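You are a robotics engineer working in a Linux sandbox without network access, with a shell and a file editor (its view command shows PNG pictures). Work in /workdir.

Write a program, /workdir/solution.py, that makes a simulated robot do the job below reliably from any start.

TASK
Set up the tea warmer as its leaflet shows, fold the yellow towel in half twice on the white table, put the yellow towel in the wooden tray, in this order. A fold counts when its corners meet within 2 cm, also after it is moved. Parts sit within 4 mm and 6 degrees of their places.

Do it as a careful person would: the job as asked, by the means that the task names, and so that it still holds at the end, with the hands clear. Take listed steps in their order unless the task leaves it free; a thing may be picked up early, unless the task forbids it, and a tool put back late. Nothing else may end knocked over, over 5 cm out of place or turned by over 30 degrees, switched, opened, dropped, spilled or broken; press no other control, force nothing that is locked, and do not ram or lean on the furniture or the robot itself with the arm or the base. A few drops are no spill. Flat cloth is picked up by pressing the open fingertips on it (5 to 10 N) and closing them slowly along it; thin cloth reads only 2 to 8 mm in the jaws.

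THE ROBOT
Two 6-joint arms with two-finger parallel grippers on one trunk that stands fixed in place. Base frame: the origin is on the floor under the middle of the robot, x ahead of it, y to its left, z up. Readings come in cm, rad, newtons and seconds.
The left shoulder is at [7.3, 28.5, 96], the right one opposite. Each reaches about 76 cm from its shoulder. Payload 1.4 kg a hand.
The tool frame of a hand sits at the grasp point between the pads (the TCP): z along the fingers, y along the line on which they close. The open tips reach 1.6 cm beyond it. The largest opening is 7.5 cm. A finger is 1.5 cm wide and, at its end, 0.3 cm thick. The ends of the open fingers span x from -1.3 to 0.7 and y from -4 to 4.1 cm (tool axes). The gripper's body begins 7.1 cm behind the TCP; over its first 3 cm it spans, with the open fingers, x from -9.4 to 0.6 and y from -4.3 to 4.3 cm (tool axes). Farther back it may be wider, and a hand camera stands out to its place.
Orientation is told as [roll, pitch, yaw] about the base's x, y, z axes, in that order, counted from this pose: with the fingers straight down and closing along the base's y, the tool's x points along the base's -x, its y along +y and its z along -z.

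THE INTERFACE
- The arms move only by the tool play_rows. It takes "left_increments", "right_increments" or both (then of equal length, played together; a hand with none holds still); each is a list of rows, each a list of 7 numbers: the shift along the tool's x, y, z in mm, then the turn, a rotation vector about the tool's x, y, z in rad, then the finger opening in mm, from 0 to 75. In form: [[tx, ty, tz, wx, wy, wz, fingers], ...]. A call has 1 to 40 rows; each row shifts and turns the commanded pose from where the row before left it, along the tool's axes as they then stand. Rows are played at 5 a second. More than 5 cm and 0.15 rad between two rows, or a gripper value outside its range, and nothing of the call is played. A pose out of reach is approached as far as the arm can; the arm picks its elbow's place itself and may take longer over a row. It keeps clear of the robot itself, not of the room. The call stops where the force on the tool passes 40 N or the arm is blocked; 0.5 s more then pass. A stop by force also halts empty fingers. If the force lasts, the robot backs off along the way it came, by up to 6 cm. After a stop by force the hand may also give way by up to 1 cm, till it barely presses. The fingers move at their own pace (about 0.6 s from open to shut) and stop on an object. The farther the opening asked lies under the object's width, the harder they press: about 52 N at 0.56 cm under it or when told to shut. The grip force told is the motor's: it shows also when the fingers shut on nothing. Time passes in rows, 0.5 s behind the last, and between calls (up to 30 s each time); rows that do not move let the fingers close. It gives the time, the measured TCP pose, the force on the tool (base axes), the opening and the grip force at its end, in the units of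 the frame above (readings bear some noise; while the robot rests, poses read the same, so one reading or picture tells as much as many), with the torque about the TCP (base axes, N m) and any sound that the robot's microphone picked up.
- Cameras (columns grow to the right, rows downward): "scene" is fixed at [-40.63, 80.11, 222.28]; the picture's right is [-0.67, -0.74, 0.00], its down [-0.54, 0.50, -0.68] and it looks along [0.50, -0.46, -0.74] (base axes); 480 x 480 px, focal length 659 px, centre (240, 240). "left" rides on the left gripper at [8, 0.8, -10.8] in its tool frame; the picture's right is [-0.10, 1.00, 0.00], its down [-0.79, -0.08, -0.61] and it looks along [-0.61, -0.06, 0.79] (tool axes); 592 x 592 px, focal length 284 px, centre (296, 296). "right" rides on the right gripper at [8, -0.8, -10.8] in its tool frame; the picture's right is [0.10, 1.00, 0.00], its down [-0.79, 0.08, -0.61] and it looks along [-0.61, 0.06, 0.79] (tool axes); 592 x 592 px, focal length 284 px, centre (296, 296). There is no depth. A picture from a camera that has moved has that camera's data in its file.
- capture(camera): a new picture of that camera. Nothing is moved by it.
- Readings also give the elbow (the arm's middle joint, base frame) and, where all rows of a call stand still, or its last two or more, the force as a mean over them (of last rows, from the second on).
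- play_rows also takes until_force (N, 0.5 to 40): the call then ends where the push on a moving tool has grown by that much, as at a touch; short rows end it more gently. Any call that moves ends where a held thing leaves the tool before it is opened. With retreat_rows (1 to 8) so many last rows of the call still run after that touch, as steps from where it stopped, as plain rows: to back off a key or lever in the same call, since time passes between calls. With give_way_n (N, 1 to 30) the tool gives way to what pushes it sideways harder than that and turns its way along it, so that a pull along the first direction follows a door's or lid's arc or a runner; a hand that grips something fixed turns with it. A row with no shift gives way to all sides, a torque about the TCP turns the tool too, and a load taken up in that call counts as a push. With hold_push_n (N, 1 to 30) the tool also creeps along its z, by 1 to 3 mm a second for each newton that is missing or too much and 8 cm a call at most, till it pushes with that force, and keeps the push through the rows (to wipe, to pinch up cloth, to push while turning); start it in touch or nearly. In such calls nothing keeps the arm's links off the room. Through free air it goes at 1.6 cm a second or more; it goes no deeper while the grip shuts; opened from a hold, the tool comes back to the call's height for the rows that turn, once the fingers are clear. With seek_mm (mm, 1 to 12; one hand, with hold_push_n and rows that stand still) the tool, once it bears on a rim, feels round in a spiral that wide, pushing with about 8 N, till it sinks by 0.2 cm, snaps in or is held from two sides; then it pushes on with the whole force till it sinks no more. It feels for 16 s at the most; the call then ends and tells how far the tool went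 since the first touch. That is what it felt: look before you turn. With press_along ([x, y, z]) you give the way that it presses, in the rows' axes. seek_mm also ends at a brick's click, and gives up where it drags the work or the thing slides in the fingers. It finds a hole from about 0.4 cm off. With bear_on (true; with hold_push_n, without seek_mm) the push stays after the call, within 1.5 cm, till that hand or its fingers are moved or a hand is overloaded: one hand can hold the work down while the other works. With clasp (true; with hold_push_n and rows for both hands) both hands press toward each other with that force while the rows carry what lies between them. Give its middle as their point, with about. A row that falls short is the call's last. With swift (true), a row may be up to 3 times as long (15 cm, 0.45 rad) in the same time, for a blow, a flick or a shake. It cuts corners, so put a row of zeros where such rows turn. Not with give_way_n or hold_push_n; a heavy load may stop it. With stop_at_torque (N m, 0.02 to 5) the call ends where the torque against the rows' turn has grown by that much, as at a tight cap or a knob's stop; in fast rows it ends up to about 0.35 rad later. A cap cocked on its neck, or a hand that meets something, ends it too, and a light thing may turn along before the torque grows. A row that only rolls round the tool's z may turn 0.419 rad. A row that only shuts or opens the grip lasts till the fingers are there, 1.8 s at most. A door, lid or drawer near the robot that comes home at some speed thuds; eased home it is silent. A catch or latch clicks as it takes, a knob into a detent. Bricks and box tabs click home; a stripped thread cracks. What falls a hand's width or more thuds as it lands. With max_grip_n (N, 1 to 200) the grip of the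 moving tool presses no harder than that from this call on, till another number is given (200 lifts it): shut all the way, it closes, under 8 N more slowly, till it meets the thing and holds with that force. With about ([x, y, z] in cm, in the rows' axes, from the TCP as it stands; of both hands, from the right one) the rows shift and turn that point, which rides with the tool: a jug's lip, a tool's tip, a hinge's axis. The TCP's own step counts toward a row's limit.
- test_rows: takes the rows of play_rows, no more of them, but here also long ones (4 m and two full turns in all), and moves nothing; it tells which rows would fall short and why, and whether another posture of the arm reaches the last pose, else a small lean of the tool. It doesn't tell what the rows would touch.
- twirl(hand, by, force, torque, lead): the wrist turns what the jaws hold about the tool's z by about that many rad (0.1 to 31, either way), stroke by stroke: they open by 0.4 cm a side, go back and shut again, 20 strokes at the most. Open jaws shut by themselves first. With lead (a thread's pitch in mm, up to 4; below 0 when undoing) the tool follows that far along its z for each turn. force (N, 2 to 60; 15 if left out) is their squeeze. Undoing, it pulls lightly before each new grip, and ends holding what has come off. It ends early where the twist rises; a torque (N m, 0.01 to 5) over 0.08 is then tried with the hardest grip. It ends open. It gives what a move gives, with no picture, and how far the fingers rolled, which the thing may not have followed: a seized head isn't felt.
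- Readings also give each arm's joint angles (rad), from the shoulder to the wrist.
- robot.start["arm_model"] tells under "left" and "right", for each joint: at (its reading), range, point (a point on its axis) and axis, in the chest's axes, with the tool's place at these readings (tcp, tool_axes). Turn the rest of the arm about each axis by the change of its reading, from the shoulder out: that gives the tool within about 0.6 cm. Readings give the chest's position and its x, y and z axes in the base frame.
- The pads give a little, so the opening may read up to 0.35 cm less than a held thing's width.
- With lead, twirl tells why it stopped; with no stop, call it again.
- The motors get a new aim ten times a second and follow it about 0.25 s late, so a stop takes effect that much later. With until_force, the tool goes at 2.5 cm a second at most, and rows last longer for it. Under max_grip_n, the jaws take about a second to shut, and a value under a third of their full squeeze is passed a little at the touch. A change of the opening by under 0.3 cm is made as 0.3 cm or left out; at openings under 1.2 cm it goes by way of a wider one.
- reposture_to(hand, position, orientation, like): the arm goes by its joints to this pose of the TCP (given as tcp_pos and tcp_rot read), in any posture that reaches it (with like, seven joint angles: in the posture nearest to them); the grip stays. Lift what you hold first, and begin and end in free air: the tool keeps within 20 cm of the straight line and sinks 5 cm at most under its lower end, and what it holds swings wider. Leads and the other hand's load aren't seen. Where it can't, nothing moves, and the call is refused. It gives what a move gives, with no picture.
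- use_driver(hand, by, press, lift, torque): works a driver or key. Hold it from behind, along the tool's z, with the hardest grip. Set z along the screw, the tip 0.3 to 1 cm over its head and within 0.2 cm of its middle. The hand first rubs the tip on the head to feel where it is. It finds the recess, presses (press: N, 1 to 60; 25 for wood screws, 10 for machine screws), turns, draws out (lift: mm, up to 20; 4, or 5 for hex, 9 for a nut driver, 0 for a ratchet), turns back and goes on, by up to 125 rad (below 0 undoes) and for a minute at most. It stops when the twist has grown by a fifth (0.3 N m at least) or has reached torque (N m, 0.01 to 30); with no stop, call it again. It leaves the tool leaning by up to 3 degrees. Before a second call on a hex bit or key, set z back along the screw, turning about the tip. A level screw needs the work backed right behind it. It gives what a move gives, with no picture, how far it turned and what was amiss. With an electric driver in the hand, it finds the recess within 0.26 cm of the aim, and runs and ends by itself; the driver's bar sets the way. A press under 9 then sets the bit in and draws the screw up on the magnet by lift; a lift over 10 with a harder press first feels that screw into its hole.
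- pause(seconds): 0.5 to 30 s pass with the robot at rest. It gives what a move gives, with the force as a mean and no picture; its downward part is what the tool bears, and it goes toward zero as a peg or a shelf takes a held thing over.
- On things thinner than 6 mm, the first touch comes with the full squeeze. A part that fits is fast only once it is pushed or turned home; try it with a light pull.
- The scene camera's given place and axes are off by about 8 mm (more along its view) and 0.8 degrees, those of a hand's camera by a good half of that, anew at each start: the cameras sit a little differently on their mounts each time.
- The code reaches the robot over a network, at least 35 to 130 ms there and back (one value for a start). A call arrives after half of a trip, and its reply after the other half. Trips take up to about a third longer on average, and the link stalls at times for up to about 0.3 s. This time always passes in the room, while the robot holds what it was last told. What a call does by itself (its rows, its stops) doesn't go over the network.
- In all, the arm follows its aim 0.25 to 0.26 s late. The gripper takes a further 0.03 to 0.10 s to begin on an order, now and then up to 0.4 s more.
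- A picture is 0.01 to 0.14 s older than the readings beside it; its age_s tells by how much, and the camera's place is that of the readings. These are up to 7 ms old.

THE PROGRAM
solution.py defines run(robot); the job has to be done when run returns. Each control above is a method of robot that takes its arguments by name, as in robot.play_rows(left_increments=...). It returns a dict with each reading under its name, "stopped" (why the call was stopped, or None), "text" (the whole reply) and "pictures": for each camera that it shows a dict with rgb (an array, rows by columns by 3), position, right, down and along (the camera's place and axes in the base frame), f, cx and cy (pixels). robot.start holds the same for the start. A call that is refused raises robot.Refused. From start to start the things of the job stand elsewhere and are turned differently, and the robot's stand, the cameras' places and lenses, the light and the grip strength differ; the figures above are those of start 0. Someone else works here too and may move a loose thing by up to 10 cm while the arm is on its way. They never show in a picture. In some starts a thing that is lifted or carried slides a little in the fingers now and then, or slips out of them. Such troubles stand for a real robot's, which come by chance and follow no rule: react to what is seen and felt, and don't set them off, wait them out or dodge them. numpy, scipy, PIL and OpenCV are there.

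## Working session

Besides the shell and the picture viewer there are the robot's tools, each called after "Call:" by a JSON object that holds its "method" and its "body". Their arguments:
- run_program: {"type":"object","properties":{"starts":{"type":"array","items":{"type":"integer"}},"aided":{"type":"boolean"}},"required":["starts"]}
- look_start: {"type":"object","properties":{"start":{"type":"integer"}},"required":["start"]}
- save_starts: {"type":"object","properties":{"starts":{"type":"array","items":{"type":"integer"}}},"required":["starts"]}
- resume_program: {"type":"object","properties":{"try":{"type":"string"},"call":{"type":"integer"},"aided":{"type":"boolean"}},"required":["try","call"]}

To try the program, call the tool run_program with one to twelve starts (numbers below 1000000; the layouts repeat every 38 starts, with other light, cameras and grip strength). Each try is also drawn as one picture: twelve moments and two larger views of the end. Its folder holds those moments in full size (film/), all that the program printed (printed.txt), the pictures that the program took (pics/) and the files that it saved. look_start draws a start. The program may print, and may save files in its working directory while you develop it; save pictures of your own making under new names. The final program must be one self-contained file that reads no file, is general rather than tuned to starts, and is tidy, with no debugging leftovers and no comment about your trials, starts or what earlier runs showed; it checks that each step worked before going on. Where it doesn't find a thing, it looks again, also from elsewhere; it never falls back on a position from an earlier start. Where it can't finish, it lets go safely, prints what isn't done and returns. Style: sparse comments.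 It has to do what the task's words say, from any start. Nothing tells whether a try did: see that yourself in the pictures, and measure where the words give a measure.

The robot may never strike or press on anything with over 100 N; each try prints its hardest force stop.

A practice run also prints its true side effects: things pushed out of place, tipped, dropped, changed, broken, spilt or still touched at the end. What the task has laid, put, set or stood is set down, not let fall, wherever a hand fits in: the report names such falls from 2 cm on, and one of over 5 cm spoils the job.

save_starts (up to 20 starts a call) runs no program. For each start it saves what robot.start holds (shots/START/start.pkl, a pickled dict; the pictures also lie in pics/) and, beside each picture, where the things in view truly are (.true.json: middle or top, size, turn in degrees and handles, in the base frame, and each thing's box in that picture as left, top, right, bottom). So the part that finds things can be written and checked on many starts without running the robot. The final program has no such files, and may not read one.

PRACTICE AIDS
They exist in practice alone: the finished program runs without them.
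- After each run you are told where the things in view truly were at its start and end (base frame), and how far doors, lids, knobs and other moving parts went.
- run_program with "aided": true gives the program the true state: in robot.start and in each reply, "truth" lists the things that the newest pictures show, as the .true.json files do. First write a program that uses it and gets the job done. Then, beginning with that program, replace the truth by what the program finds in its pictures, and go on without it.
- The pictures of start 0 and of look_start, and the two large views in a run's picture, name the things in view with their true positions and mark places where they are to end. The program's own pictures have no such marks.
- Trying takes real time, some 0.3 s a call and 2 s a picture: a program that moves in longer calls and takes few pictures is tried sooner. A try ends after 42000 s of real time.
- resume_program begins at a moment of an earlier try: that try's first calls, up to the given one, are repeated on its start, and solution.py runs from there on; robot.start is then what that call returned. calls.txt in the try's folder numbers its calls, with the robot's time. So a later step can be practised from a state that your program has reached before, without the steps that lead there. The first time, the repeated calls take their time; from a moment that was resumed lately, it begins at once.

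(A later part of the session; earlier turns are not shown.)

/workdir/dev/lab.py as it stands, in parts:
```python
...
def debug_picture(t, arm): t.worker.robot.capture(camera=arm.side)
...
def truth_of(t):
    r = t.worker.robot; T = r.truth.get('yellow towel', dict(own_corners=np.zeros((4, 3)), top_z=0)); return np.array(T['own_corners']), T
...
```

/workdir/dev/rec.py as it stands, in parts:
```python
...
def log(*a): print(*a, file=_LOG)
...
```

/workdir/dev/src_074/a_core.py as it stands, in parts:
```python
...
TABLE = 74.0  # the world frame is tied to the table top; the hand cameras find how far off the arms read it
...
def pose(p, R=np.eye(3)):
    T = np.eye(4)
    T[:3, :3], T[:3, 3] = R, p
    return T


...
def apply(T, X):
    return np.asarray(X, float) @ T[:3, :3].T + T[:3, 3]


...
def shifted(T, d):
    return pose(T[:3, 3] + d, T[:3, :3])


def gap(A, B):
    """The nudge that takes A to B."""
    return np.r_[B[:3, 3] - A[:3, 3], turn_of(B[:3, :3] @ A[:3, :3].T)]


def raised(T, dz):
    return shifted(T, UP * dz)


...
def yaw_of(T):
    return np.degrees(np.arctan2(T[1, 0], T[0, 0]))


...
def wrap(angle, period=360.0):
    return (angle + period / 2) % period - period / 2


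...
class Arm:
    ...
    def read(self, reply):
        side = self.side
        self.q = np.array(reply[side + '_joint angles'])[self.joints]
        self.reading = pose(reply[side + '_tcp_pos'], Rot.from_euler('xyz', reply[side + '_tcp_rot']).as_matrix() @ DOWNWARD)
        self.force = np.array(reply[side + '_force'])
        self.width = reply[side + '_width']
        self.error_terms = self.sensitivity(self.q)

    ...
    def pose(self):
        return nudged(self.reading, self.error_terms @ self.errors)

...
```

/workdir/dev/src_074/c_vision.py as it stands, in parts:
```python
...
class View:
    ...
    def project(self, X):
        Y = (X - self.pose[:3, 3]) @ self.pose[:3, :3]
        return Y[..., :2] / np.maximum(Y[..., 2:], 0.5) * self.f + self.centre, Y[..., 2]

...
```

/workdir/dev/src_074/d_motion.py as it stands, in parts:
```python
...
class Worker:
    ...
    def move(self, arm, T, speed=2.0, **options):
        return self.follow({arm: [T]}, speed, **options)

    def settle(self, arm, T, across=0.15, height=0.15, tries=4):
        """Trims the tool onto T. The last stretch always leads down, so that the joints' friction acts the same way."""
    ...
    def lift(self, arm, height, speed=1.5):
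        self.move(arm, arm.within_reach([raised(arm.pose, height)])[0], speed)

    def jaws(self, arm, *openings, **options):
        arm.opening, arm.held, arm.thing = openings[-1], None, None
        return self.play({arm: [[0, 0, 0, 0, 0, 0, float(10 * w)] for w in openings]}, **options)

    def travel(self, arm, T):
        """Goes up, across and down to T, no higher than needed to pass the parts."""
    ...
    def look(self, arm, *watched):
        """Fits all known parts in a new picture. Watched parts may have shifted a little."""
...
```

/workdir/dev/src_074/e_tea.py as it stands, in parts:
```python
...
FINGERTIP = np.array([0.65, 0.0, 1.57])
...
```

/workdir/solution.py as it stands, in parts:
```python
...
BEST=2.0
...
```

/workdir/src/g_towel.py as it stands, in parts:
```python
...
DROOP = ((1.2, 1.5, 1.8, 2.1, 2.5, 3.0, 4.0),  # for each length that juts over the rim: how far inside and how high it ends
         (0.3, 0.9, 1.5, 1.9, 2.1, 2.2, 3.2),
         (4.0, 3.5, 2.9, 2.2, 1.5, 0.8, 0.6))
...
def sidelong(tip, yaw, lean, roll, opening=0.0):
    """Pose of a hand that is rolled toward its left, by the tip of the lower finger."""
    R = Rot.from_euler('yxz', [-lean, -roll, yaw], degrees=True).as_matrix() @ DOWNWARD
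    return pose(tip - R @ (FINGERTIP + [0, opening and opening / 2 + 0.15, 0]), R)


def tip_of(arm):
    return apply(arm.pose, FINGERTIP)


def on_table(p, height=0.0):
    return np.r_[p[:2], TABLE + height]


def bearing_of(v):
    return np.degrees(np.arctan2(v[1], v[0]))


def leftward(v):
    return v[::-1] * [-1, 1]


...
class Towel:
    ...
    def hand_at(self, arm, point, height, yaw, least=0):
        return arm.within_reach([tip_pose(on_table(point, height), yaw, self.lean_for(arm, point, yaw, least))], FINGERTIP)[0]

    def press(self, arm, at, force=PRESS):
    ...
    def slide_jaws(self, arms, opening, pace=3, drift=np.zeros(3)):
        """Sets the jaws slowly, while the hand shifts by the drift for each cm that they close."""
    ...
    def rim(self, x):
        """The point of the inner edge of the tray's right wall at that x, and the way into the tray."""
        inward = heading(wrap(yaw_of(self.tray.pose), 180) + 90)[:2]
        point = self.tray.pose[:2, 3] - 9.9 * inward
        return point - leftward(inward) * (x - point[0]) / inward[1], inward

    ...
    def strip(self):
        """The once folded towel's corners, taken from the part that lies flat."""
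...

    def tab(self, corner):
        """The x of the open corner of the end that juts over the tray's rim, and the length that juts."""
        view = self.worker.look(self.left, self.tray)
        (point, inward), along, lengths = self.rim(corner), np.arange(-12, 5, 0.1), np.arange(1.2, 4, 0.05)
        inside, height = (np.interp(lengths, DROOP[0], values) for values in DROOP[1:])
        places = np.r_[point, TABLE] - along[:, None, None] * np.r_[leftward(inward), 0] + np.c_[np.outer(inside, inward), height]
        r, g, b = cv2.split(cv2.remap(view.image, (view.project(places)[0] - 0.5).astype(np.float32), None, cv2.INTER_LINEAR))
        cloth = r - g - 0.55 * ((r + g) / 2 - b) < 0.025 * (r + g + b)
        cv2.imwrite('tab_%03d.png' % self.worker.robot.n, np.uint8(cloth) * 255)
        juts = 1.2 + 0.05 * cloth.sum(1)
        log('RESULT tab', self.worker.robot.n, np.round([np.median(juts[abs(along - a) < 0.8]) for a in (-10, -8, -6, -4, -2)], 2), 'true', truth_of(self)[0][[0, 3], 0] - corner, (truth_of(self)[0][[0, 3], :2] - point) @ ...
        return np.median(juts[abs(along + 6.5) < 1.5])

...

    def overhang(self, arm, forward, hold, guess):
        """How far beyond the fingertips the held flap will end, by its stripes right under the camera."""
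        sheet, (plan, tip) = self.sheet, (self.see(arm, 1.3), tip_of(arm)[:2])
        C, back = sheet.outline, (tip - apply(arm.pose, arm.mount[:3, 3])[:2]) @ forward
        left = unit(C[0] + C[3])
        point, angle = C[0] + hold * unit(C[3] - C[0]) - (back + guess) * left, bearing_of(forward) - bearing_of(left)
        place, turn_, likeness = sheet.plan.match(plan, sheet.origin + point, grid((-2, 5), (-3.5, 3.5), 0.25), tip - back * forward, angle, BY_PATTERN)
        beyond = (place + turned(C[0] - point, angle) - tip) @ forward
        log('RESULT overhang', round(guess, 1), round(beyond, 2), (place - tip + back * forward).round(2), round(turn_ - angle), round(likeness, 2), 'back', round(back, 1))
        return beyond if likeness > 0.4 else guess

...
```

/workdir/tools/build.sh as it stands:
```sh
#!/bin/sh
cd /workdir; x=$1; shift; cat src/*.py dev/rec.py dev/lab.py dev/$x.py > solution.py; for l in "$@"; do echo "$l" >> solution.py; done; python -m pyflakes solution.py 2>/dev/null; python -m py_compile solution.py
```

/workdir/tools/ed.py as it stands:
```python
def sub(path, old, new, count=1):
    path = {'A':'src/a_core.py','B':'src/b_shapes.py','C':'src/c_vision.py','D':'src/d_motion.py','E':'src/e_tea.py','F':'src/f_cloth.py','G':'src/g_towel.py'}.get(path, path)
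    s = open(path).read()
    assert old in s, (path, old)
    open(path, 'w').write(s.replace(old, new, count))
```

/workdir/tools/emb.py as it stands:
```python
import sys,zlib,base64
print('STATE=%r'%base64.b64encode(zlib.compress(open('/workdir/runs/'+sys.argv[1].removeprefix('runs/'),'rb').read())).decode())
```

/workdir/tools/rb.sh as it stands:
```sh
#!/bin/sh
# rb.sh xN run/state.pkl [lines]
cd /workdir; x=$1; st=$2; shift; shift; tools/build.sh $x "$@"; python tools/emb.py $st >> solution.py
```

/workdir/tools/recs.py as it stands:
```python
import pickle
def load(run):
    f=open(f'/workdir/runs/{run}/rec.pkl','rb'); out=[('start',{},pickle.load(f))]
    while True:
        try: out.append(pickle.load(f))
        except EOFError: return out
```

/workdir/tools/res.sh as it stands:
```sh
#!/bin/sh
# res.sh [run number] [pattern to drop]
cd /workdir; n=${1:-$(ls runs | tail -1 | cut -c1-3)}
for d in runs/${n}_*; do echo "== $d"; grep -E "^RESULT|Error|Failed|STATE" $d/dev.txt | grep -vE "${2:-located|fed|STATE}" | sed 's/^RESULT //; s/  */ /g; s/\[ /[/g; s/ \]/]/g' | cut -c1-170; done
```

View /workdir/view/m.png

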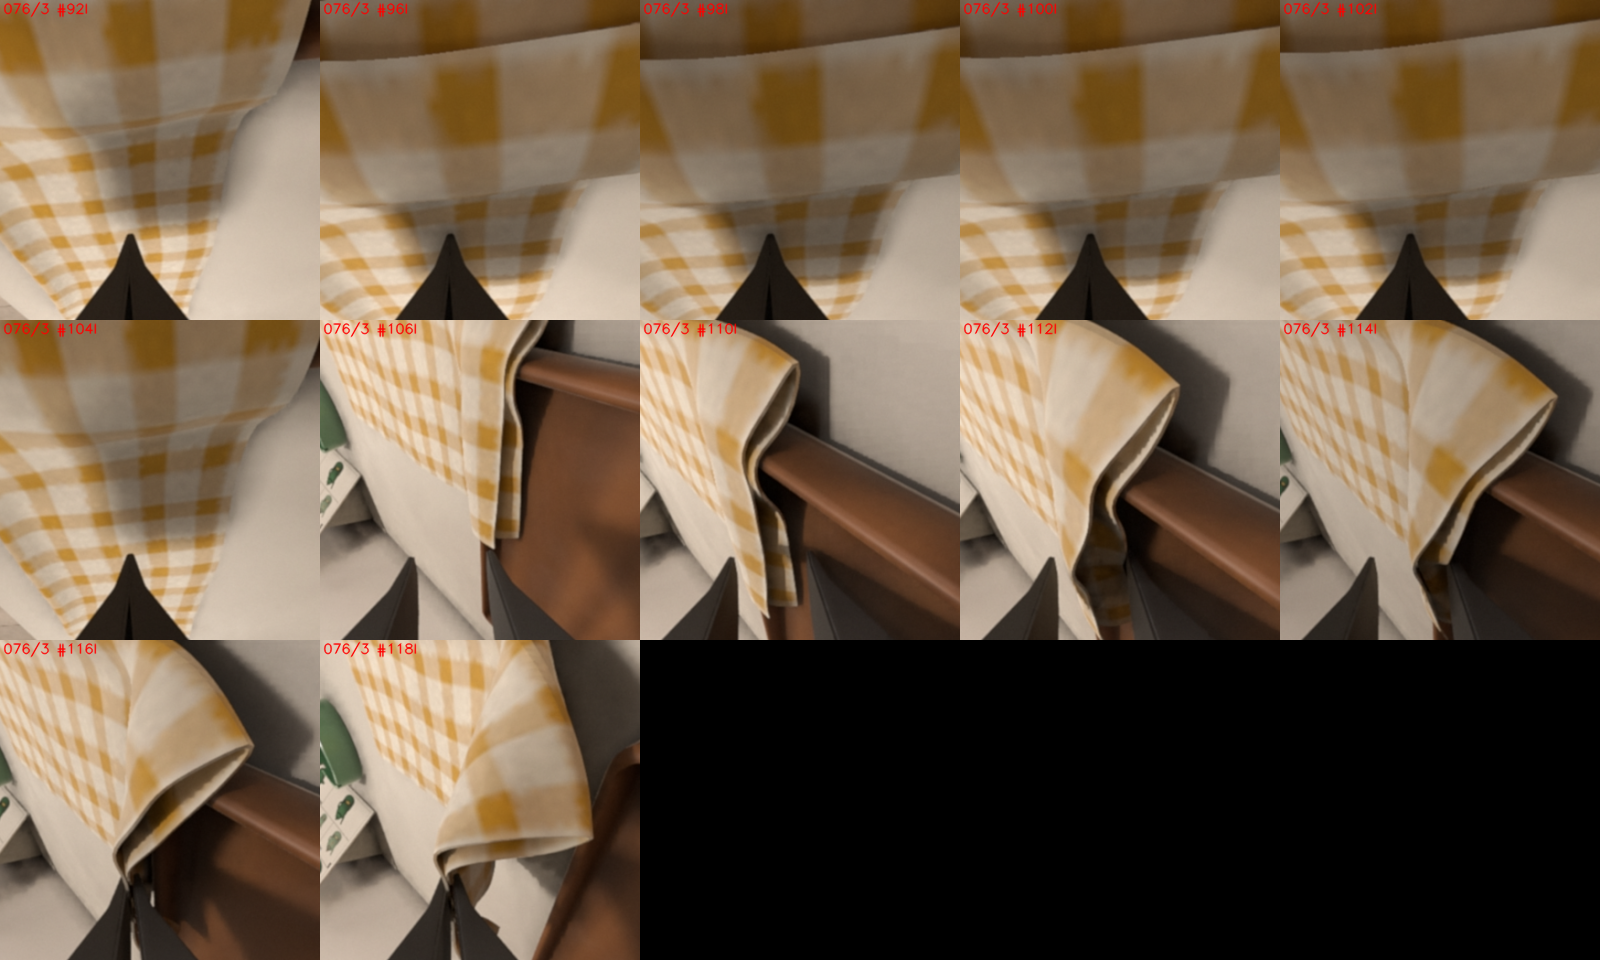

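```bash
cd /workdir && for d in runs/073_* runs/074_*; do grep -E "strip|RESULT tab" $d/dev.txt | python -c "
import sys,re,numpy as np
L=sys.stdin.read().split('\n'); v=list(map(float,re.findall(r'-?\d+\.?\d*',L[0]))); t=list(map(float,re.findall(r'-?\d+\.?\d*',L[1])))
print('$d'[5:], 'strip far x-true0', round(v[6]-v[8],1), 'x-true3', round(v[6]-v[14],1), 'tab-true0', round(t[0]-v[8],1), 'width', round(v[6]-v[0],1), 'C2-true2', round(v[4]-v[12],1), round(v[5]-v[13],1))"; done; grep -E "^  #(9[3-9]|10[0-3]) |press" runs/076_start3/dev.txt | cut -c1-150
```

```text
073_start0 strip far x-true0 1.1 x-true3 0.8 tab-true0 0.7 width 15.3 C2-true2 0.4 -0.5
073_start14 strip far x-true0 1.1 x-true3 0.9 tab-true0 0.9 width 15.1 C2-true2 0.4 -0.4
073_start15 strip far x-true0 0.8 x-true3 0.5 tab-true0 0.2 width 15.0 C2-true2 0.7 -0.6
073_start19 strip far x-true0 1.1 x-true3 0.8 tab-true0 0.3 width 15.3 C2-true2 0.3 -0.9
073_start21 strip far x-true0 0.8 x-true3 1.0 tab-true0 0.0 width 15.3 C2-true2 0.5 -1.2
073_start8 strip far x-true0 1.0 x-true3 0.5 tab-true0 1.0 width 15.1 C2-true2 0.7 -1.3
074_start12 strip far x-true0 1.5 x-true3 0.6 tab-true0 1.3 width 15.2 C2-true2 0.3 -1.1
074_start14 strip far x-true0 1.5 x-true3 0.9 tab-true0 1.2 width 15.2 C2-true2 0.5 -1.0
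074_start15 strip far x-true0 0.9 x-true3 0.7 tab-true0 0.5 width 15.2 C2-true2 0.3 -0.7
074_start16 strip far x-true0 -1.8 x-true3 1.5 tab-true0 0.5 width 15.1 C2-true2 2.8 -1.1
074_start3 strip far x-true0 1.1 x-true3 0.9 tab-true0 0.7 width 15.3 C2-true2 0.2 -1.2
074_start34 strip far x-true0 1.2 x-true3 1.3 tab-true0 0.3 width 15.4 C2-true2 0.6 -0.6
  #93 t153 l n1 [45.7  27.62 77.91] [  0. -19. -90.] F [1.1, 0.0, 0.0] w 0.0 43.3    0.8s
  #94 t154 l n3 [45.76 27.62 76.66] [  1. -19. -90.] F [0.0, -0.4, 1.1] w 0.0 43.4    0.8s
  #95 t156 l n10 [45.77 27.65 75.81] [  1. -19. -90.] F [-2.6, -0.1, 4.2] w 0.0 43.5 {'hold_push_n': 4}   7.6s
   press left 95 [-0.  0.  0.] slope [0.1] 4.2
  #96 capture {'camera': 'left'} 0.7s
  #97 t158 l n1 [45.76 27.48 75.83] [  0. -19. -90.] F [-0.9, -0.3, 5.2] w 0.0 43.7    3.5s
  #98 capture {'camera': 'left'} 0.7s
  #99 t159 l n1 [45.77 27.43 75.83] [  0. -19. -89.] F [-0.6, 1.2, 5.7] w 0.0 44.0    3.5s
  #100 capture {'camera': 'left'} 0.8s
  #101 t160 l n1 [45.79 27.36 75.82] [  0. -19. -89.] F [-2.2, 2.0, 5.2] w 0.0 43.4    3.9s
  #102 capture {'camera': 'left'} 1.2s
  #103 t162 l n4 [45.4  27.19 80.54] [ -0. -19. -90.] F [0.1, 0.1, 0.3] w 0.0 43.8    5.7s
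```

```bash
cd /workdir && python - <<'EOF'
exec(open('tools/ed.py').read())
s=open('src/g_towel.py').read()
a=s.index("    def tab(self, corner):"); b=s.index("    def overhang(")
new='''    def jut(self, x):
        """How much of the lower layer juts over the tray's rim at that x, as seen from inside the tray."""
        view = self.worker.look(self.left, self.tray)
        (point, inward), along, lengths = self.rim(x), np.arange(-5, 5, 0.1), np.arange(1.2, 4, 0.05)
        inside, height = (np.interp(lengths, DROOP[0], values) for values in DROOP[1:])
        places = np.r_[point, TABLE] - along[:, None, None] * np.r_[leftward(inward), 0] + np.c_[np.outer(inside, inward), height]
        r, g, b = cv2.split(cv2.remap(view.image, (view.project(places)[0] - 0.5).astype(np.float32), None, cv2.INTER_LINEAR))
        cloth = r - g - 0.55 * ((r + g) / 2 - b) < 0.025 * (r + g + b)
        im = view.rgb.copy()
        for q, c in zip(view.project(places)[0][::10, ::4].reshape(-1, 2), cloth[::10, ::4].ravel()): cv2.circle(im, (int(q[0]), int(q[1])), 1, (0, 0, 255) if c else (255, 0, 0), -1)
        cv2.imwrite('plan_%03d.jpg' % self.worker.robot.n, im[:330, 150:480, ::-1])
        juts = 1.2 + 0.05 * cloth.sum(1)
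        log('RESULT jut', self.worker.robot.n, np.round([np.median(juts[abs(along - a) < 0.8]) for a in (-4, -2, 0, 2, 4)], 2), 'true', truth_of(self)[0][[0, 3], 0] - x, (truth_of(self)[0][[0, 3], :2] - point) @ inward, truth_of(self)[0][[0, 3], 2] - 74, 'cam', ((view.pose[:2, 3] - point) @ inward).round(1), (view.pose[2, 3] - 74).round(1))
        return np.median(juts[abs(along) < 1.5])

    def draw_back(self, x, distance):
        worker, arm = self.worker, self.left
        point, inward = self.rim(x + 1)
        arm.opening, at = 0.0, self.hand_at(arm, point - 8 * inward, 0.4, bearing_of(inward) - 90, 12)
        worker.travel(arm, raised(at, 4))
        self.press(arm, at, 4)
        before = arm.pose
        worker.move(arm, shifted(arm.pose, np.r_[-inward * distance, 0]), 0.5)
        log('RESULT drawn', distance, (arm.pose - before)[:3, 3])
        worker.lift(arm, 6)

    def scoop(self, x, lean, roll=55, opening=3.6, stop=0.3, best=2.0):
        """Slips one finger under the end that lies on the tray's rim, and grips both layers."""
        worker, arm = self.worker, self.left

        def hand(u, z):
            point, inward = self.rim(x)
            return sidelong(on_table(point + u * inward, z), bearing_of(inward) - 90, lean, roll, opening)

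        def mark(tag):
            debug_picture(self, arm); point, inward = self.rim(x); tip = apply(arm.pose, FINGERTIP + [0, arm.width / 2 + .15, 0]); T = truth_of(self)[0]
            log('RESULT  ', worker.robot.n, tag, 'tip', np.round([(tip[:2] - point) @ inward, tip[2] - 74], 2), 'c0', np.round([(T[0, :2] - point) @ inward, T[0, 2] - 74], 1), 'c3', np.round([(T[3, :2] - point) @ inward, T[3, 2] - 74], 1), arm.width)

        for _ in range(4):
            arm.opening = opening
            worker.travel(arm, hand(6, 4))
            jut = self.jut(x)
            if jut < best + 0.25:
                break
            self.draw_back(x, min(jut - best, 1.2) + 0.15)
        worker.move(arm, hand(3.2, 2.5))
        worker.settle(arm, hand(3.2, 0.9), 0.2, 0.2)
        mark('start')
        worker.move(arm, hand(stop, 0.9), 0.5)
        mark('in')
        worker.move(arm, hand(stop, 2.4), 0.5)
        mark('up')
        self.slide_jaws([arm], 0.0, 2)
        mark('shut')

'''
s=s[:a]+new+s[b:]
open('src/g_towel.py','w').write(s)
EOF
cat > dev/v4.txt <<'EOF'
V='''
C = t.strip()
t.scoop(C[3, 0] - 8, 18, best=BEST)
p0 = L.pose
w.move(L, shifted(p0, [0, -3, 5]), 1); debug_picture(t, L); log('RESULT up', L.width, (truth_of(t)[0][[0, 3]] - tip_of(L)).ravel().round(1))
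'''
EOF
tools/rb.sh x15 runs/074_start3/state1.pkl "$(cat dev/v4.txt)" "BEST=2.0"
```

```text
(no output)
```

Call:
{"method": "resume_program", "body": {"try": "074_start3", "call": 88, "aided": true}}

```text
start 3: the program ran to its end; ended at 214 s after 46 calls; force stops 0; side effects: none; picture: runs/077_start3/film.png
truly, at the start (base frame, cm): green tea warmer middle [54.0, -14.5, 76.5], turned -45.0 degrees; tealight middle [42.5, -18.0, 74.8], turned -90.0 degrees; cross grate middle [37.4, -28.3, 74.6], turned -44.0 degrees; green teapot middle [51.9, -40.8, 78.4], turned -180.0 degrees; ginger piece middle [34.5, -17.2, 74.8], turned -96.0 degrees; steel infuser middle [58.7, -29.3, 77.0], turned -81.0 degrees; blooming tea ball middle [37.7, -10.7, 76.0], turned -82.0 degrees; green teapot lid middle [36.0, -44.1, 75.9], turned -56.0 degrees; yellow towel middle [51.5, 12.9, 74.1], its own corners [[35.4, 31.2, 74.2], [36.6, -5.0, 74.3], [66.7, -4.9, 74.1], [65.5, 31.4, 74.1]], 100% lying open; white table top [56.5, 2.0, 74.0], turned -90.0 degrees; towel tray top [53.4, 43.7, 74.5], turned -1.0 degrees; little dish middle [37.7, -10.7, 74.6], turned -82.0 degrees
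truly, at the end (base frame, cm): green tea warmer middle [54.0, -14.5, 76.5], turned -45.0 degrees; tealight middle [42.5, -18.0, 74.8], turned -90.0 degrees; cross grate middle [37.4, -28.3, 74.6], turned -44.0 degrees; green teapot middle [51.9, -40.8, 78.4], turned -180.0 degrees; ginger piece middle [34.5, -17.2, 74.8], turned -96.0 degrees; steel infuser middle [58.7, -29.3, 77.0], turned -81.0 degrees; blooming tea ball middle [37.7, -10.7, 76.0], turned -82.0 degrees; green teapot lid middle [36.0, -44.1, 75.9], turned -56.0 degrees; yellow towel middle [44.0, 19.0, 74.6], its own corners [[51.7, 34.9, 74.6], [50.8, 2.0, 74.1], [50.9, 1.4, 74.2], [51.1, 35.8, 77.3]], 51% lying open; white table top [56.5, 2.0, 74.0], turned -90.0 degrees; towel tray top [53.4, 43.1, 74.5], turned 1.0 degrees; wooden tray middle [53.4, 43.1, 75.2], turned 1.0 degrees; lower tree half middle [45.5, -66.1, 78.7], turned -90.0 degrees; little dish middle [37.7, -10.7, 74.6], turned -82.0 degrees; gingerbread roof middle [31.5, -70.5, 75.2], turned 0.0 degrees; gingerbread fence middle [40.5, -70.5, 76.9], turned -90.0 degrees
```

```bash
cd /workdir && tools/res.sh 077; P=$(ls runs/077*/plan_*.jpg | tail -n +2 | sed 's/.*plan_0*\([0-9]*\).jpg/p\1/' | tr '\n' ','); python tools/pm.py 5 320 150,0,500,350 077:${P}-5,-4,-3,-2,-1
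```

```text
== runs/077_start3
jut 92 [2.1 2.45 2.7 2.85 3.] true [6.91 7.11] [1.82 1.32] [0.8 2.9] cam 12.9 10.1
drawn 0.8500000000000002 [0.04 -0.33 -0.01]
jut 100 [2.15 2.55 2.8 3. 3.2] true [6.81 7.11] [1.87 1.37] [0.8 2.8] cam 12.5 10.2
drawn 0.9499999999999998 [0.03 -0.41 0.03]
jut 109 [2.15 2.52 2.75 2.95 3.12] true [6.81 7.11] [1.99 1.39] [0.9 3.] cam 12.4 10.1
drawn 0.9 [0.06 -0.42 0.04]
jut 117 [2.1 2.48 2.7 2.85 3.08] true [6.81 7.11] [2.06 1.46] [1. 3.1] cam 12.3 10.1
drawn 0.8500000000000002 [-0. -0.35 -0.]
 126 start tip [2.1 2.44] c0 [2.1 1.1] c3 [1.4 3.1] 0.0
 128 in tip [-0.27 2.05] c0 [0.8 0.6] c3 [1. 3.7] 0.0
 130 up tip [-1.02 3.71] c0 [1. 1.5] c3 [-0.4 5.4] 0.0
 132 shut tip [-0.98 3.72] c0 [1. 1.6] c3 [-0.4 5.4] 0.0
up 0.0 [7.3 4.6 -8.3 5.7 5.5 -5.4]
```

View /workdir/view/m.png

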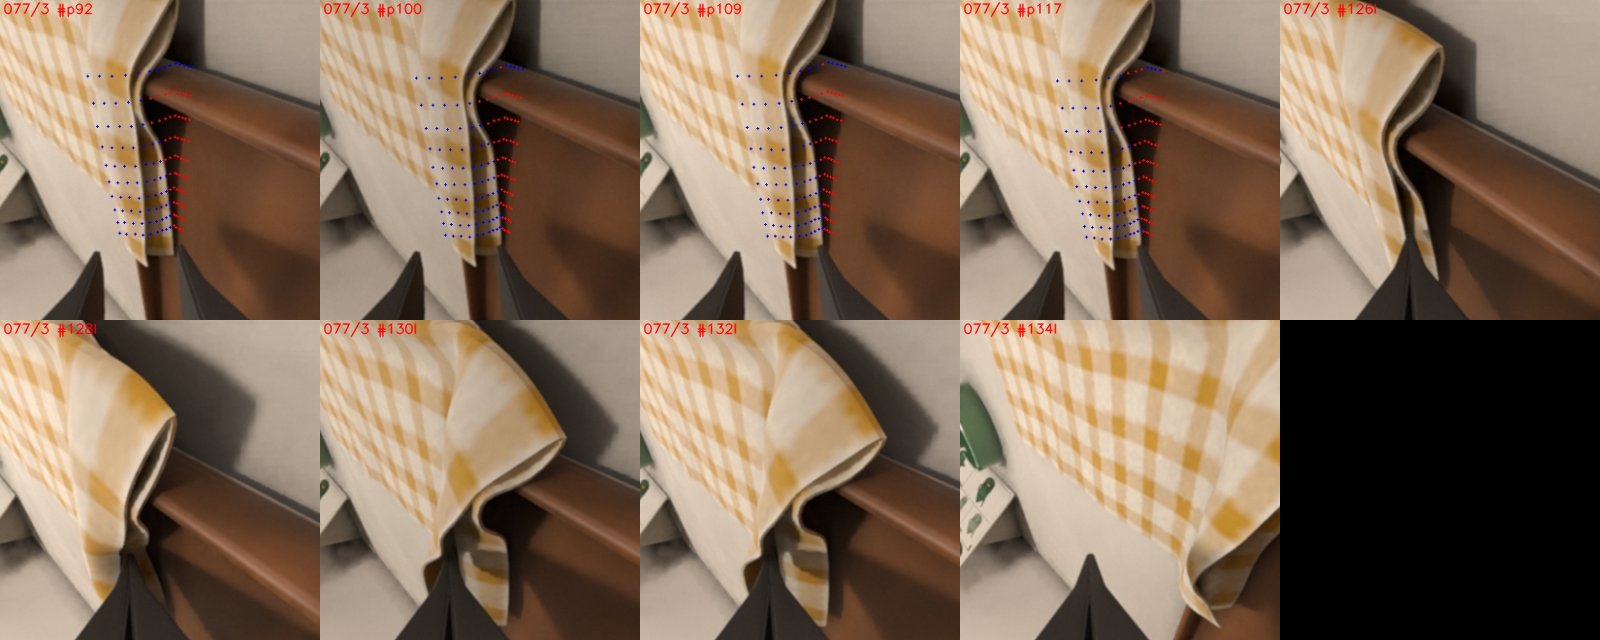

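```bash
cd /workdir && python - <<'EOF'
exec(open('tools/ed.py').read())
sub('G',"point - 8 * inward, 0.4,","point - 26 * inward, 0.4,")
sub('G',"""        before = arm.pose
        worker.move(arm, shifted(arm.pose, np.r_[-inward * distance, 0]), 0.5)
""","""        before = arm.pose
        goal = shifted(arm.pose, np.r_[-inward * distance, 0])
        for _ in range(3):
            if gap(goal, arm.pose)[:2] @ inward > 0.1:
                worker.move(arm, goal, 0.5)
""")
sub('G',"""        for _ in range(4):
            arm.opening = opening
            worker.travel(arm, hand(6, 4))
            jut = self.jut(x)
            if jut < best + 0.25:
                break
""","""        for left in (3, 2, 1, 0):
            arm.opening = opening
            worker.travel(arm, hand(6, 4))
            jut = self.jut(x)
            if jut < best + 0.25 or not left:
                break
""")
sub('G',"min(jut - best, 1.2) + 0.15","min(jut - best, 1.2) + 0.2")
EOF
tools/rb.sh x15 runs/074_start3/state1.pkl "$(cat dev/v4.txt)" "BEST=2.0"
```

```text
(no output)
```

Call:
{"method": "resume_program", "body": {"try": "074_start3", "call": 88, "aided": true}}

```text
start 3: the program ran to its end; ended at 179 s after 26 calls; force stops 0; side effects: honey towel is still touched; picture: runs/078_start3/film.png
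truly, at the start (base frame, cm): green tea warmer middle [54.0, -14.5, 76.5], turned -45.0 degrees; tealight middle [42.5, -18.0, 74.8], turned -90.0 degrees; cross grate middle [37.4, -28.3, 74.6], turned -44.0 degrees; green teapot middle [51.9, -40.8, 78.4], turned -180.0 degrees; ginger piece middle [34.5, -17.2, 74.8], turned -96.0 degrees; steel infuser middle [58.7, -29.3, 77.0], turned -81.0 degrees; blooming tea ball middle [37.7, -10.7, 76.0], turned -82.0 degrees; green teapot lid middle [36.0, -44.1, 75.9], turned -56.0 degrees; yellow towel middle [51.5, 12.9, 74.1], its own corners [[35.4, 31.2, 74.2], [36.6, -5.0, 74.3], [66.7, -4.9, 74.1], [65.5, 31.4, 74.1]], 100% lying open; white table top [56.5, 2.0, 74.0], turned -90.0 degrees; towel tray top [53.4, 43.7, 74.5], turned -1.0 degrees; little dish middle [37.7, -10.7, 74.6], turned -82.0 degrees
truly, at the end (base frame, cm): green tea warmer middle [54.0, -14.5, 76.5], turned -45.0 degrees; tealight middle [42.5, -18.0, 74.8], turned -90.0 degrees; cross grate middle [37.4, -28.3, 74.6], turned -44.0 degrees; green teapot middle [51.9, -40.8, 78.4], turned -180.0 degrees; ginger piece middle [34.5, -17.2, 74.8], turned -96.0 degrees; steel infuser middle [58.7, -29.3, 77.0], turned -81.0 degrees; blooming tea ball middle [37.7, -10.7, 76.0], turned -82.0 degrees; green teapot lid middle [36.0, -44.1, 75.9], turned -56.0 degrees; yellow towel middle [44.2, 18.0, 75.6], its own corners [[51.3, 31.9, 82.7], [51.2, 1.4, 74.1], [51.2, 0.8, 74.2], [51.2, 31.4, 83.1]], 46% lying open; white table top [56.5, 2.0, 74.0], turned -90.0 degrees; towel tray top [53.3, 43.1, 74.5], turned 1.0 degrees; wooden tray middle [53.3, 43.1, 75.2], turned 1.0 degrees; lower tree half middle [45.5, -66.1, 78.7], turned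 -90.0 degrees; little dish middle [37.7, -10.7, 74.6], turned -82.0 degrees; gingerbread roof middle [31.5, -70.5, 75.2], turned 0.0 degrees; gingerbread fence middle [40.5, -70.5, 76.9], turned -90.0 degrees
```

```bash
cd /workdir && tools/res.sh 078; P=$(ls runs/078*/plan_*.jpg | tail -n +2 | sed 's/.*plan_0*\([0-9]*\).jpg/p\1/' | tr '\n' ','); python tools/pm.py 5 320 150,0,500,350 078:${P}-5,-4,-3,-2,-1
```

```text
== runs/078_start3
jut 92 [2.1 2.48 2.75 2.9 3.05] true [6.92 7.12] [1.78 1.28] [0.8 2.9] cam 12.8 10.1
drawn 0.95 [0.17 -0.93 -0.02]
jut 102 [1.9 2.1 2.17 2.35 2.5] true [6.82 7.12] [1.78 0.98] [1.3 3.4] cam 12.4 10.1
 106 start tip [3.22 0.94] c0 [1.8 1.3] c3 [1. 3.4] 3.6
 108 in tip [0.33 0.95] c0 [0.8 0.8] c3 [0.5 3.6] 3.6
 110 up tip [0.07 2.] c0 [0.8 1.] c3 [0.4 4.] 3.6
 112 shut tip [-0.86 3.59] c0 [-0. 4.8] c3 [-1. 4.9] 0.24
up 0.24 [7.1 1.3 0.2 7. 0.8 0.6]
```

View /workdir/view/m.png

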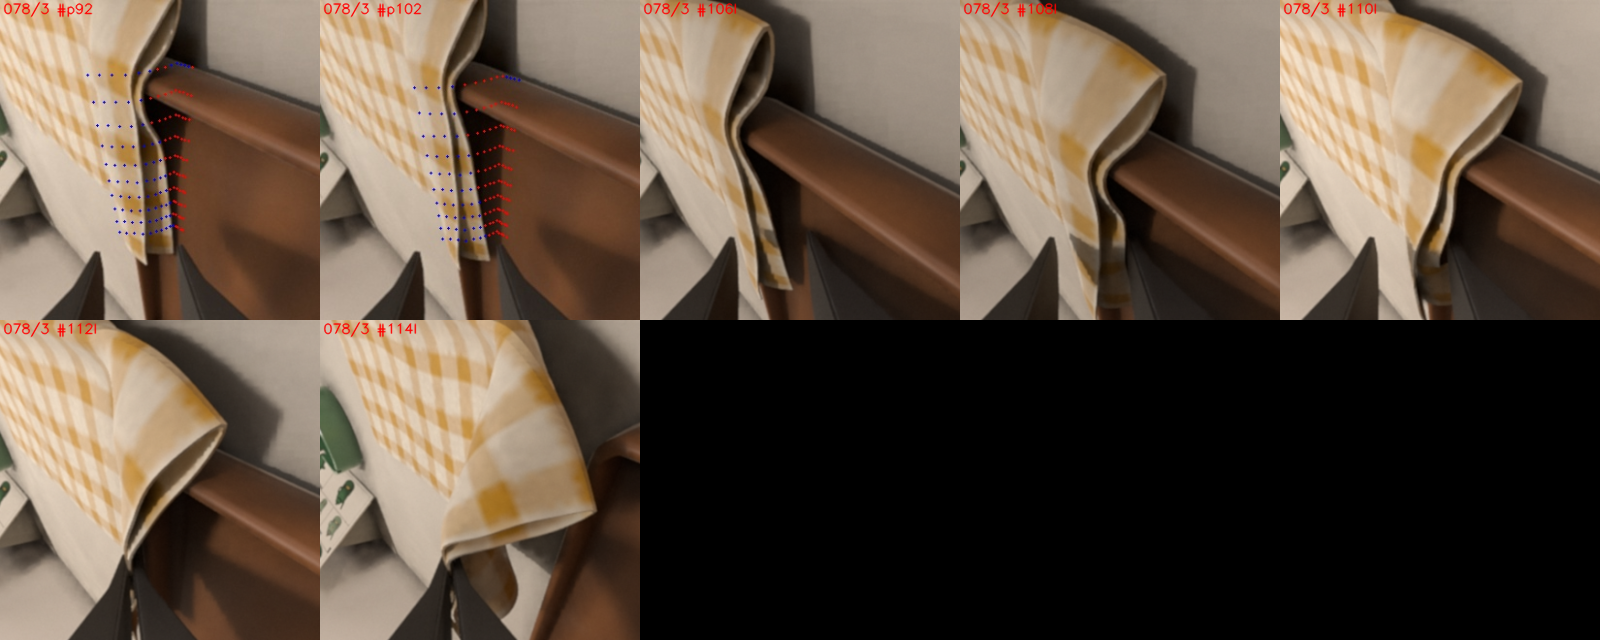

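```bash
cd /workdir && cat tools/recs.py; cat > tools/tray.py <<'EOF'
import sys,pickle,glob
for run in sys.argv[1:]:
    run=glob.glob(f'/workdir/runs/{run}*')[0]; f=open(run+'/rec.pkl','rb'); pickle.load(f); last=None; out=[]
    n=min(int(l.split()[0][1:]) for l in open(run+'/dev.txt') if l.startswith('  #'))-1
    while True:
        try: name,k,r=pickle.load(f)
        except EOFError: break
        n+=1
        for t in r.get('truth') or []:
            if t['name']=='wooden tray':
                v=(*t['centre'][:2],t['yaw'])
                if v!=last: out.append(f'#{n} {v}'); last=v
    print(run[-12:],' '.join(out))
EOF
python tools/tray.py 075 076 077 078 074_start3 074_start12 074_start14 074_start34 073_start0 073_start8
```

```text
import pickle
def load(run):
    f=open(f'/workdir/runs/{run}/rec.pkl','rb'); out=[('start',{},pickle.load(f))]
    while True:
        try: out.append(pickle.load(f))
        except EOFError: return out
s/075_start3 #89 (53.4, 43.7, -1.0) #98 (53.4, 43.6, -1.0) #101 (53.2, 43.0, 1.0)
s/076_start3 #89 (53.4, 43.7, -1.0) #111 (53.4, 43.3, 0.0)
s/077_start3 #89 (53.4, 43.7, -1.0) #127 (53.4, 43.3, 0.0) #129 (53.4, 43.1, 1.0)
s/078_start3 #89 (53.4, 43.7, -1.0) #107 (53.3, 43.1, 1.0)
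s/074_start3 #2 (53.4, 43.7, -1.0) #98 (53.4, 43.2, 0.0)
/074_start12 #1 (44.8, 32.6, 0.0) #89 (44.8, 32.2, 0.0)
/074_start14 #1 (56.5, 23.5, 0.0) #96 (56.5, 23.2, 1.0)
/074_start34 #2 (54.1, 43.7, 1.0) #97 (54.0, 43.3, 1.0)
s/073_start0 #1 (52.2, 27.4, 0.0)
s/073_start8 #1 (57.9, 28.1, 2.0)
```

```bash
cd /workdir && grep -h -B3 "RESULT touched" runs/073_*/dev.txt runs/074_start1[256]*/dev.txt | grep -E "touched|hold_push" | cut -c1-150; grep -h -E "#9[3-9]|#10[0-9] " runs/078_start3/dev.txt | cut -c1-130; python tools/pm.py 2 592 full 078:108 075:102
```

```text
  #145 t266 l n6 [45.02  4.52 78.28] [-64.  -9.  10.] F [-1.1, 1.3, 2.1] w 3.6 0.1 {'hold_push_n': 2}   1.3s
RESULT touched 0.6 [ 0.09 -0.15 -0.79] [-1.1  1.3  2.1]
  #160 t288 l n6 [52.78  3.77 76.9 ] [-60.  -8.  18.] F [-1.0, 1.3, 2.2] w 3.59 0.1 {'hold_push_n': 2}   1.6s
RESULT touched 0.1 [ 0.25 -0.21 -0.24] [-1.   1.3  2.2]
  #138 t250 l n6 [39.7  14.   76.87] [-61. -10.  13.] F [-1.1, 1.6, 1.4] w 3.59 0.0 {'hold_push_n': 2}   1.3s
RESULT touched 0.0 [ 0.01 -0.09 -0.71] [-1.1  1.6  1.4]
  #139 t238 l n6 [42.24  9.02 76.5 ] [-60.  -8.  12.] F [-0.7, 1.0, 3.4] w 3.59 0.0 {'hold_push_n': 2}   1.2s
RESULT touched 0.2 [ 0.06 -0.06 -0.75] [-0.7  1.   3.4]
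  #142 t271 l n6 [35.12 -4.89 77.78] [-62.  -8.  10.] F [-1.2, 1.3, 2.8] w 3.59 0.1 {'hold_push_n': 2}   1.2s
RESULT touched 0.3 [-0.04 -0.05 -0.61] [-1.2  1.3  2.8]
  #143 t266 l n6 [53.51  4.44 76.79] [-59.  -6.  19.] F [-0.2, 0.0, 0.5] w 3.58 0.1 {'hold_push_n': 2}   1.4s
RESULT touched 0.3 [-0.01 -0.03 -0.68] [-0.2  0.   0.5]
  #138 t258 l n6 [38.52  9.33 77.25] [-61. -10.  11.] F [-0.3, 1.2, 2.5] w 3.59 0.0 {'hold_push_n': 2}   1.4s
RESULT touched -0.1 [ 0.07 -0.11 -0.67] [-0.3  1.2  2.5]
  #137 t238 l n6 [40.95 15.34 76.72] [-60. -11.   9.] F [-2.6, 1.1, 3.1] w 3.59 0.0 {'hold_push_n': 2}   1.2s
RESULT touched -0.1 [ 0.07 -0.09 -0.55] [-2.6  1.1  3.1]
  #143 t269 l n6 [47.91  0.33 76.94] [-59. -11.   9.] F [-0.9, 1.0, 2.8] w 3.59 0.1 {'hold_push_n': 2}   1.3s
RESULT touched 0.8 [ 0.25 -0.09 -0.83] [-0.9  1.   2.8]
  #93 t155 l n18 [45.9   7.81 80.1 ] [  0. -13.   0.] F [-3.6, 1.6, 0.4] w 0.0 43.3    2.6s
  #94 t156 l n1 [45.64  7.78 78.11] [  0. -13.   0.] F [-2.0, 0.9, 1.4] w 0.0 43.4    0.5s
  #95 t157 l n3 [45.81  8.06 76.75] [  0. -13.   1.] F [2.1, -1.3, 0.2] w 0.0 43.5    0.7s
  #96 t160 l n10 [45.91  8.02 75.92] [  0. -13.   1.] F [-1.9, 0.4, 4.0] w 0.0 43.5 {'hold_push_n': 4}   5.3s
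  #97 t160 l n2 [46.02  7.5  75.88] [  1. -13.   1.] F [-3.9, 2.4, 4.1] w 0.0 44.0    2.8s
  #98 t161 l n1 [46.07  7.16 75.94] [  1. -14.   1.] F [-0.4, 1.2, 6.3] w 0.0 43.6    2.2s
  #99 t162 l n1 [46.08  7.08 75.91] [  1. -14.   1.] F [-2.8, 2.2, 3.6] w 0.0 43.3    2.2s
  #100 t163 l n4 [45.59  6.9  80.57] [  0. -12.   1.] F [-1.0, 0.4, -0.8] w 0.0 43.7    2.8s
  #101 t168 l n18 [44.52 40.23 80.  ] [-55. -10.  14.] F [-0.6, -0.5, -0.3] w 3.6 0.0    2.6s
  #102 capture {'camera': 'left'} 0.5s
  #103 t169 l n2 [44.43 37.43 78.16] [-56.  -9.  14.] F [0.7, 1.9, -0.4] w 3.6 0.0    0.7s
  #104 t170 l n3 [44.72 37.5  77.35] [-55. -10.  14.] F [-1.9, -0.9, 0.5] w 3.6 0.1    0.8s
  #105 t171 l n1 [44.63 37.47 76.97] [-56. -10.  14.] F [0.9, -0.3, 0.4] w 3.6 0.1    0.5s
  #106 capture {'camera': 'left'} 0.5s
  #107 t173 l n6 [44.61 34.59 76.99] [-56. -10.  14.] F [0.9, 1.3, -0.1] w 3.6 0.1    5.0s
  #108 capture {'camera': 'left'} 0.7s
  #109 t174 l n3 [44.26 34.34 78.04] [-55. -10.  14.] F [0.9, 0.3, -1.1] w 3.6 0.0    4.1s
```

View /workdir/view/m.png

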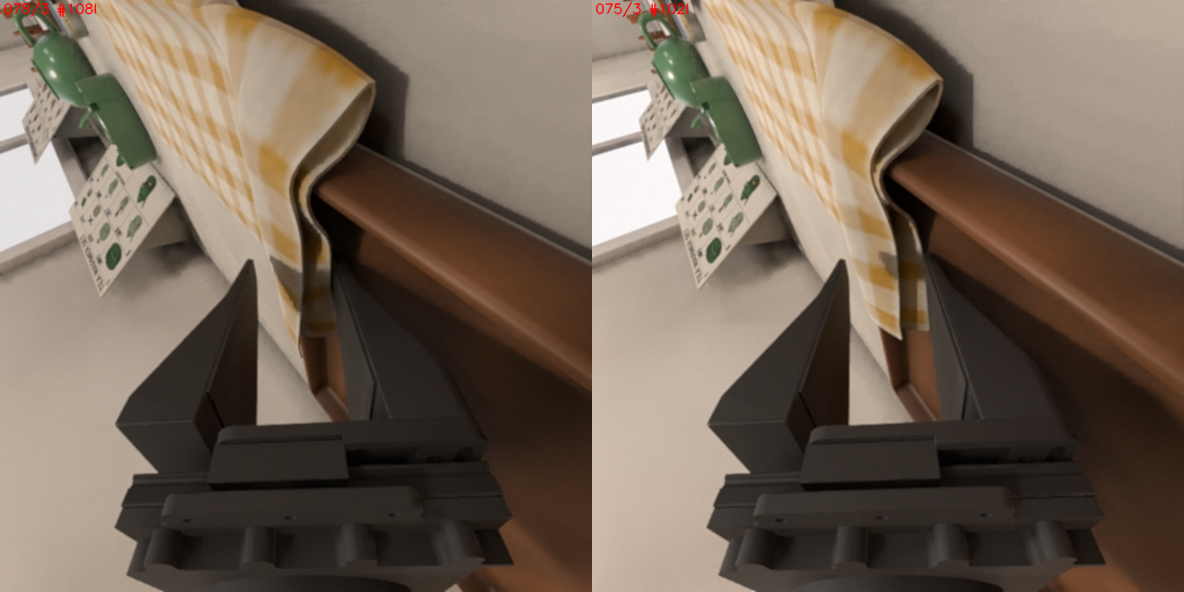

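```bash
cd /workdir && cat > dev/v5.txt <<'EOF'
V='''
C = t.strip(); opening = 3.6; lean, roll = 18, 55
def hand(u, z):
    point, inward = t.rim(x)
    return sidelong(on_table(point + u * inward, z), bearing_of(inward) - 90, lean, roll, opening)
def mark(tag):
    debug_picture(t, L); point, inward = t.rim(x); tip = apply(L.pose, FINGERTIP + [0, L.width / 2 + .15, 0]); T = w.robot.truth['wooden tray']
    log('RESULT', w.robot.n, tag, 'tip', np.round([(tip[:2] - point) @ inward, tip[2] - 74], 2), T['centre'][:2], T['yaw'], 'mine', t.tray.pose[:3, 3], round(wrap(yaw_of(t.tray.pose), 180), 1), L.force)
L.opening = opening
x = C[3, 0] - 8
w.travel(L, hand(6, 4)); w.look(L, t.tray)
w.move(L, hand(8, 2.5)); w.settle(L, hand(8, 1.3), 0.2, 0.15); mark('start')
w.jaws(L, *[opening] * 6, hold_push_n=2, press_along=(-L.pose[2, :3]).tolist()); mark('floor')
w.move(L, hand(8, 2.5))
w.settle(L, hand(8, 0.9), 0.2, 0.15); mark('0.9')
w.move(L, hand(5, 0.9), 0.5); mark('0.9')
w.move(L, hand(6, 4))
x = C[3, 0] + 4
w.move(L, hand(6, 4)); w.look(L, t.tray)
w.settle(L, hand(2.5, 1.5), 0.2, 0.15); mark('start')
for u in (1.5, 1.1, .8, .5, .2, -.1, -.4):
    w.move(L, hand(u, 1.5), 0.5); mark('')
w.move(L, hand(4, 4))
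'''
EOF
tools/rb.sh x15 runs/074_start3/state1.pkl "$(cat dev/v5.txt)"
```

```text
(no output)
```

Call:
{"method": "resume_program", "body": {"try": "074_start3", "call": 88, "aided": true}}

```text
start 3: the program ran to its end; ended at 175 s after 38 calls; force stops 0; side effects: none; picture: runs/079_start3/film.png
truly, at the start (base frame, cm): green tea warmer middle [54.0, -14.5, 76.5], turned -45.0 degrees; tealight middle [42.5, -18.0, 74.8], turned -90.0 degrees; cross grate middle [37.4, -28.3, 74.6], turned -44.0 degrees; green teapot middle [51.9, -40.8, 78.4], turned -180.0 degrees; ginger piece middle [34.5, -17.2, 74.8], turned -96.0 degrees; steel infuser middle [58.7, -29.3, 77.0], turned -81.0 degrees; blooming tea ball middle [37.7, -10.7, 76.0], turned -82.0 degrees; green teapot lid middle [36.0, -44.1, 75.9], turned -56.0 degrees; yellow towel middle [51.5, 12.9, 74.1], its own corners [[35.4, 31.2, 74.2], [36.6, -5.0, 74.3], [66.7, -4.9, 74.1], [65.5, 31.4, 74.1]], 100% lying open; white table top [56.5, 2.0, 74.0], turned -90.0 degrees; towel tray top [53.4, 43.7, 74.5], turned -1.0 degrees; little dish middle [37.7, -10.7, 74.6], turned -82.0 degrees
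truly, at the end (base frame, cm): green tea warmer middle [54.0, -14.5, 76.5], turned -45.0 degrees; tealight middle [42.5, -18.0, 74.8], turned -90.0 degrees; cross grate middle [37.4, -28.3, 74.6], turned -44.0 degrees; green teapot middle [51.9, -40.8, 78.4], turned -180.0 degrees; ginger piece middle [34.5, -17.2, 74.8], turned -96.0 degrees; steel infuser middle [58.7, -29.3, 77.0], turned -81.0 degrees; blooming tea ball middle [37.7, -10.7, 76.0], turned -82.0 degrees; green teapot lid middle [36.0, -44.1, 75.9], turned -56.0 degrees; yellow towel middle [44.0, 19.1, 74.6], its own corners [[51.2, 36.2, 74.6], [50.8, 2.0, 74.1], [50.9, 1.4, 74.2], [51.5, 35.6, 76.3]], 51% lying open; white table top [56.5, 2.0, 74.0], turned -90.0 degrees; wooden tray middle [53.4, 43.0, 75.2], turned 1.0 degrees; lower tree half middle [45.5, -66.1, 78.7], turned -90.0 degrees; little dish middle [37.7, -10.7, 74.6], turned -82.0 degrees; gingerbread roof middle [31.5, -70.5, 75.2], turned 0.0 degrees; gingerbread fence middle [40.5, -70.5, 76.9], turned -90.0 degrees; gingerbread wall middle [50.5, -70.5, 78.4], turned -90.0 degrees
```

```bash
cd /workdir && tools/res.sh 079
```

```text
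== runs/079_start3
95 start tip [7.93 1.44] [53.4, 43.7] -1.0 mine [53.22 44.35 73.99] -0.3 [-0.6 -1.2 0.9]
97 floor tip [7.95 0.86] [53.4, 43.7] -1.0 mine [53.22 44.35 73.99] -0.3 [-1.3 -1.5 2.3]
101 0.9 tip [8.04 0.92] [53.4, 43.7] -1.0 mine [53.22 44.35 73.99] -0.3 [-0.1 -0.1 0.3]
103 0.9 tip [5.31 0.91] [53.4, 43.0] 1.0 mine [53.22 44.35 73.99] -0.3 [0. 1.5 0.9]
111 start tip [2.99 2.23] [53.4, 43.0] 1.0 mine [53.28 44.16 73.99] -1.1 [-0.3 0.9 -0.8]
113 tip [1.61 1.41] [53.4, 43.0] 1.0 mine [53.28 44.16 73.99] -1.1 [-1.2 -0.9 -1.7]
115 tip [0.93 1.61] [53.4, 43.0] 1.0 mine [53.28 44.16 73.99] -1.1 [-0.1 0.2 -0.3]
117 tip [0.82 1.58] [53.4, 43.0] 1.0 mine [53.28 44.16 73.99] -1.1 [-0.5 -0.4 -1.2]
119 tip [0.39 1.14] [53.4, 43.0] 1.0 mine [53.28 44.16 73.99] -1.1 [0. 0.1 0.6]
121 tip [0.59 2.42] [53.4, 43.0] 1.0 mine [53.28 44.16 73.99] -1.1 [2.2 2.3 1.4]
123 tip [-0.04 1.41] [53.4, 43.0] 1.0 mine [53.28 44.16 73.99] -1.1 [1.8 1. 0.6]
125 tip [-0.13 1.44] [53.4, 43.0] 1.0 mine [53.28 44.16 73.99] -1.1 [0.7 0.5 0.4]
```

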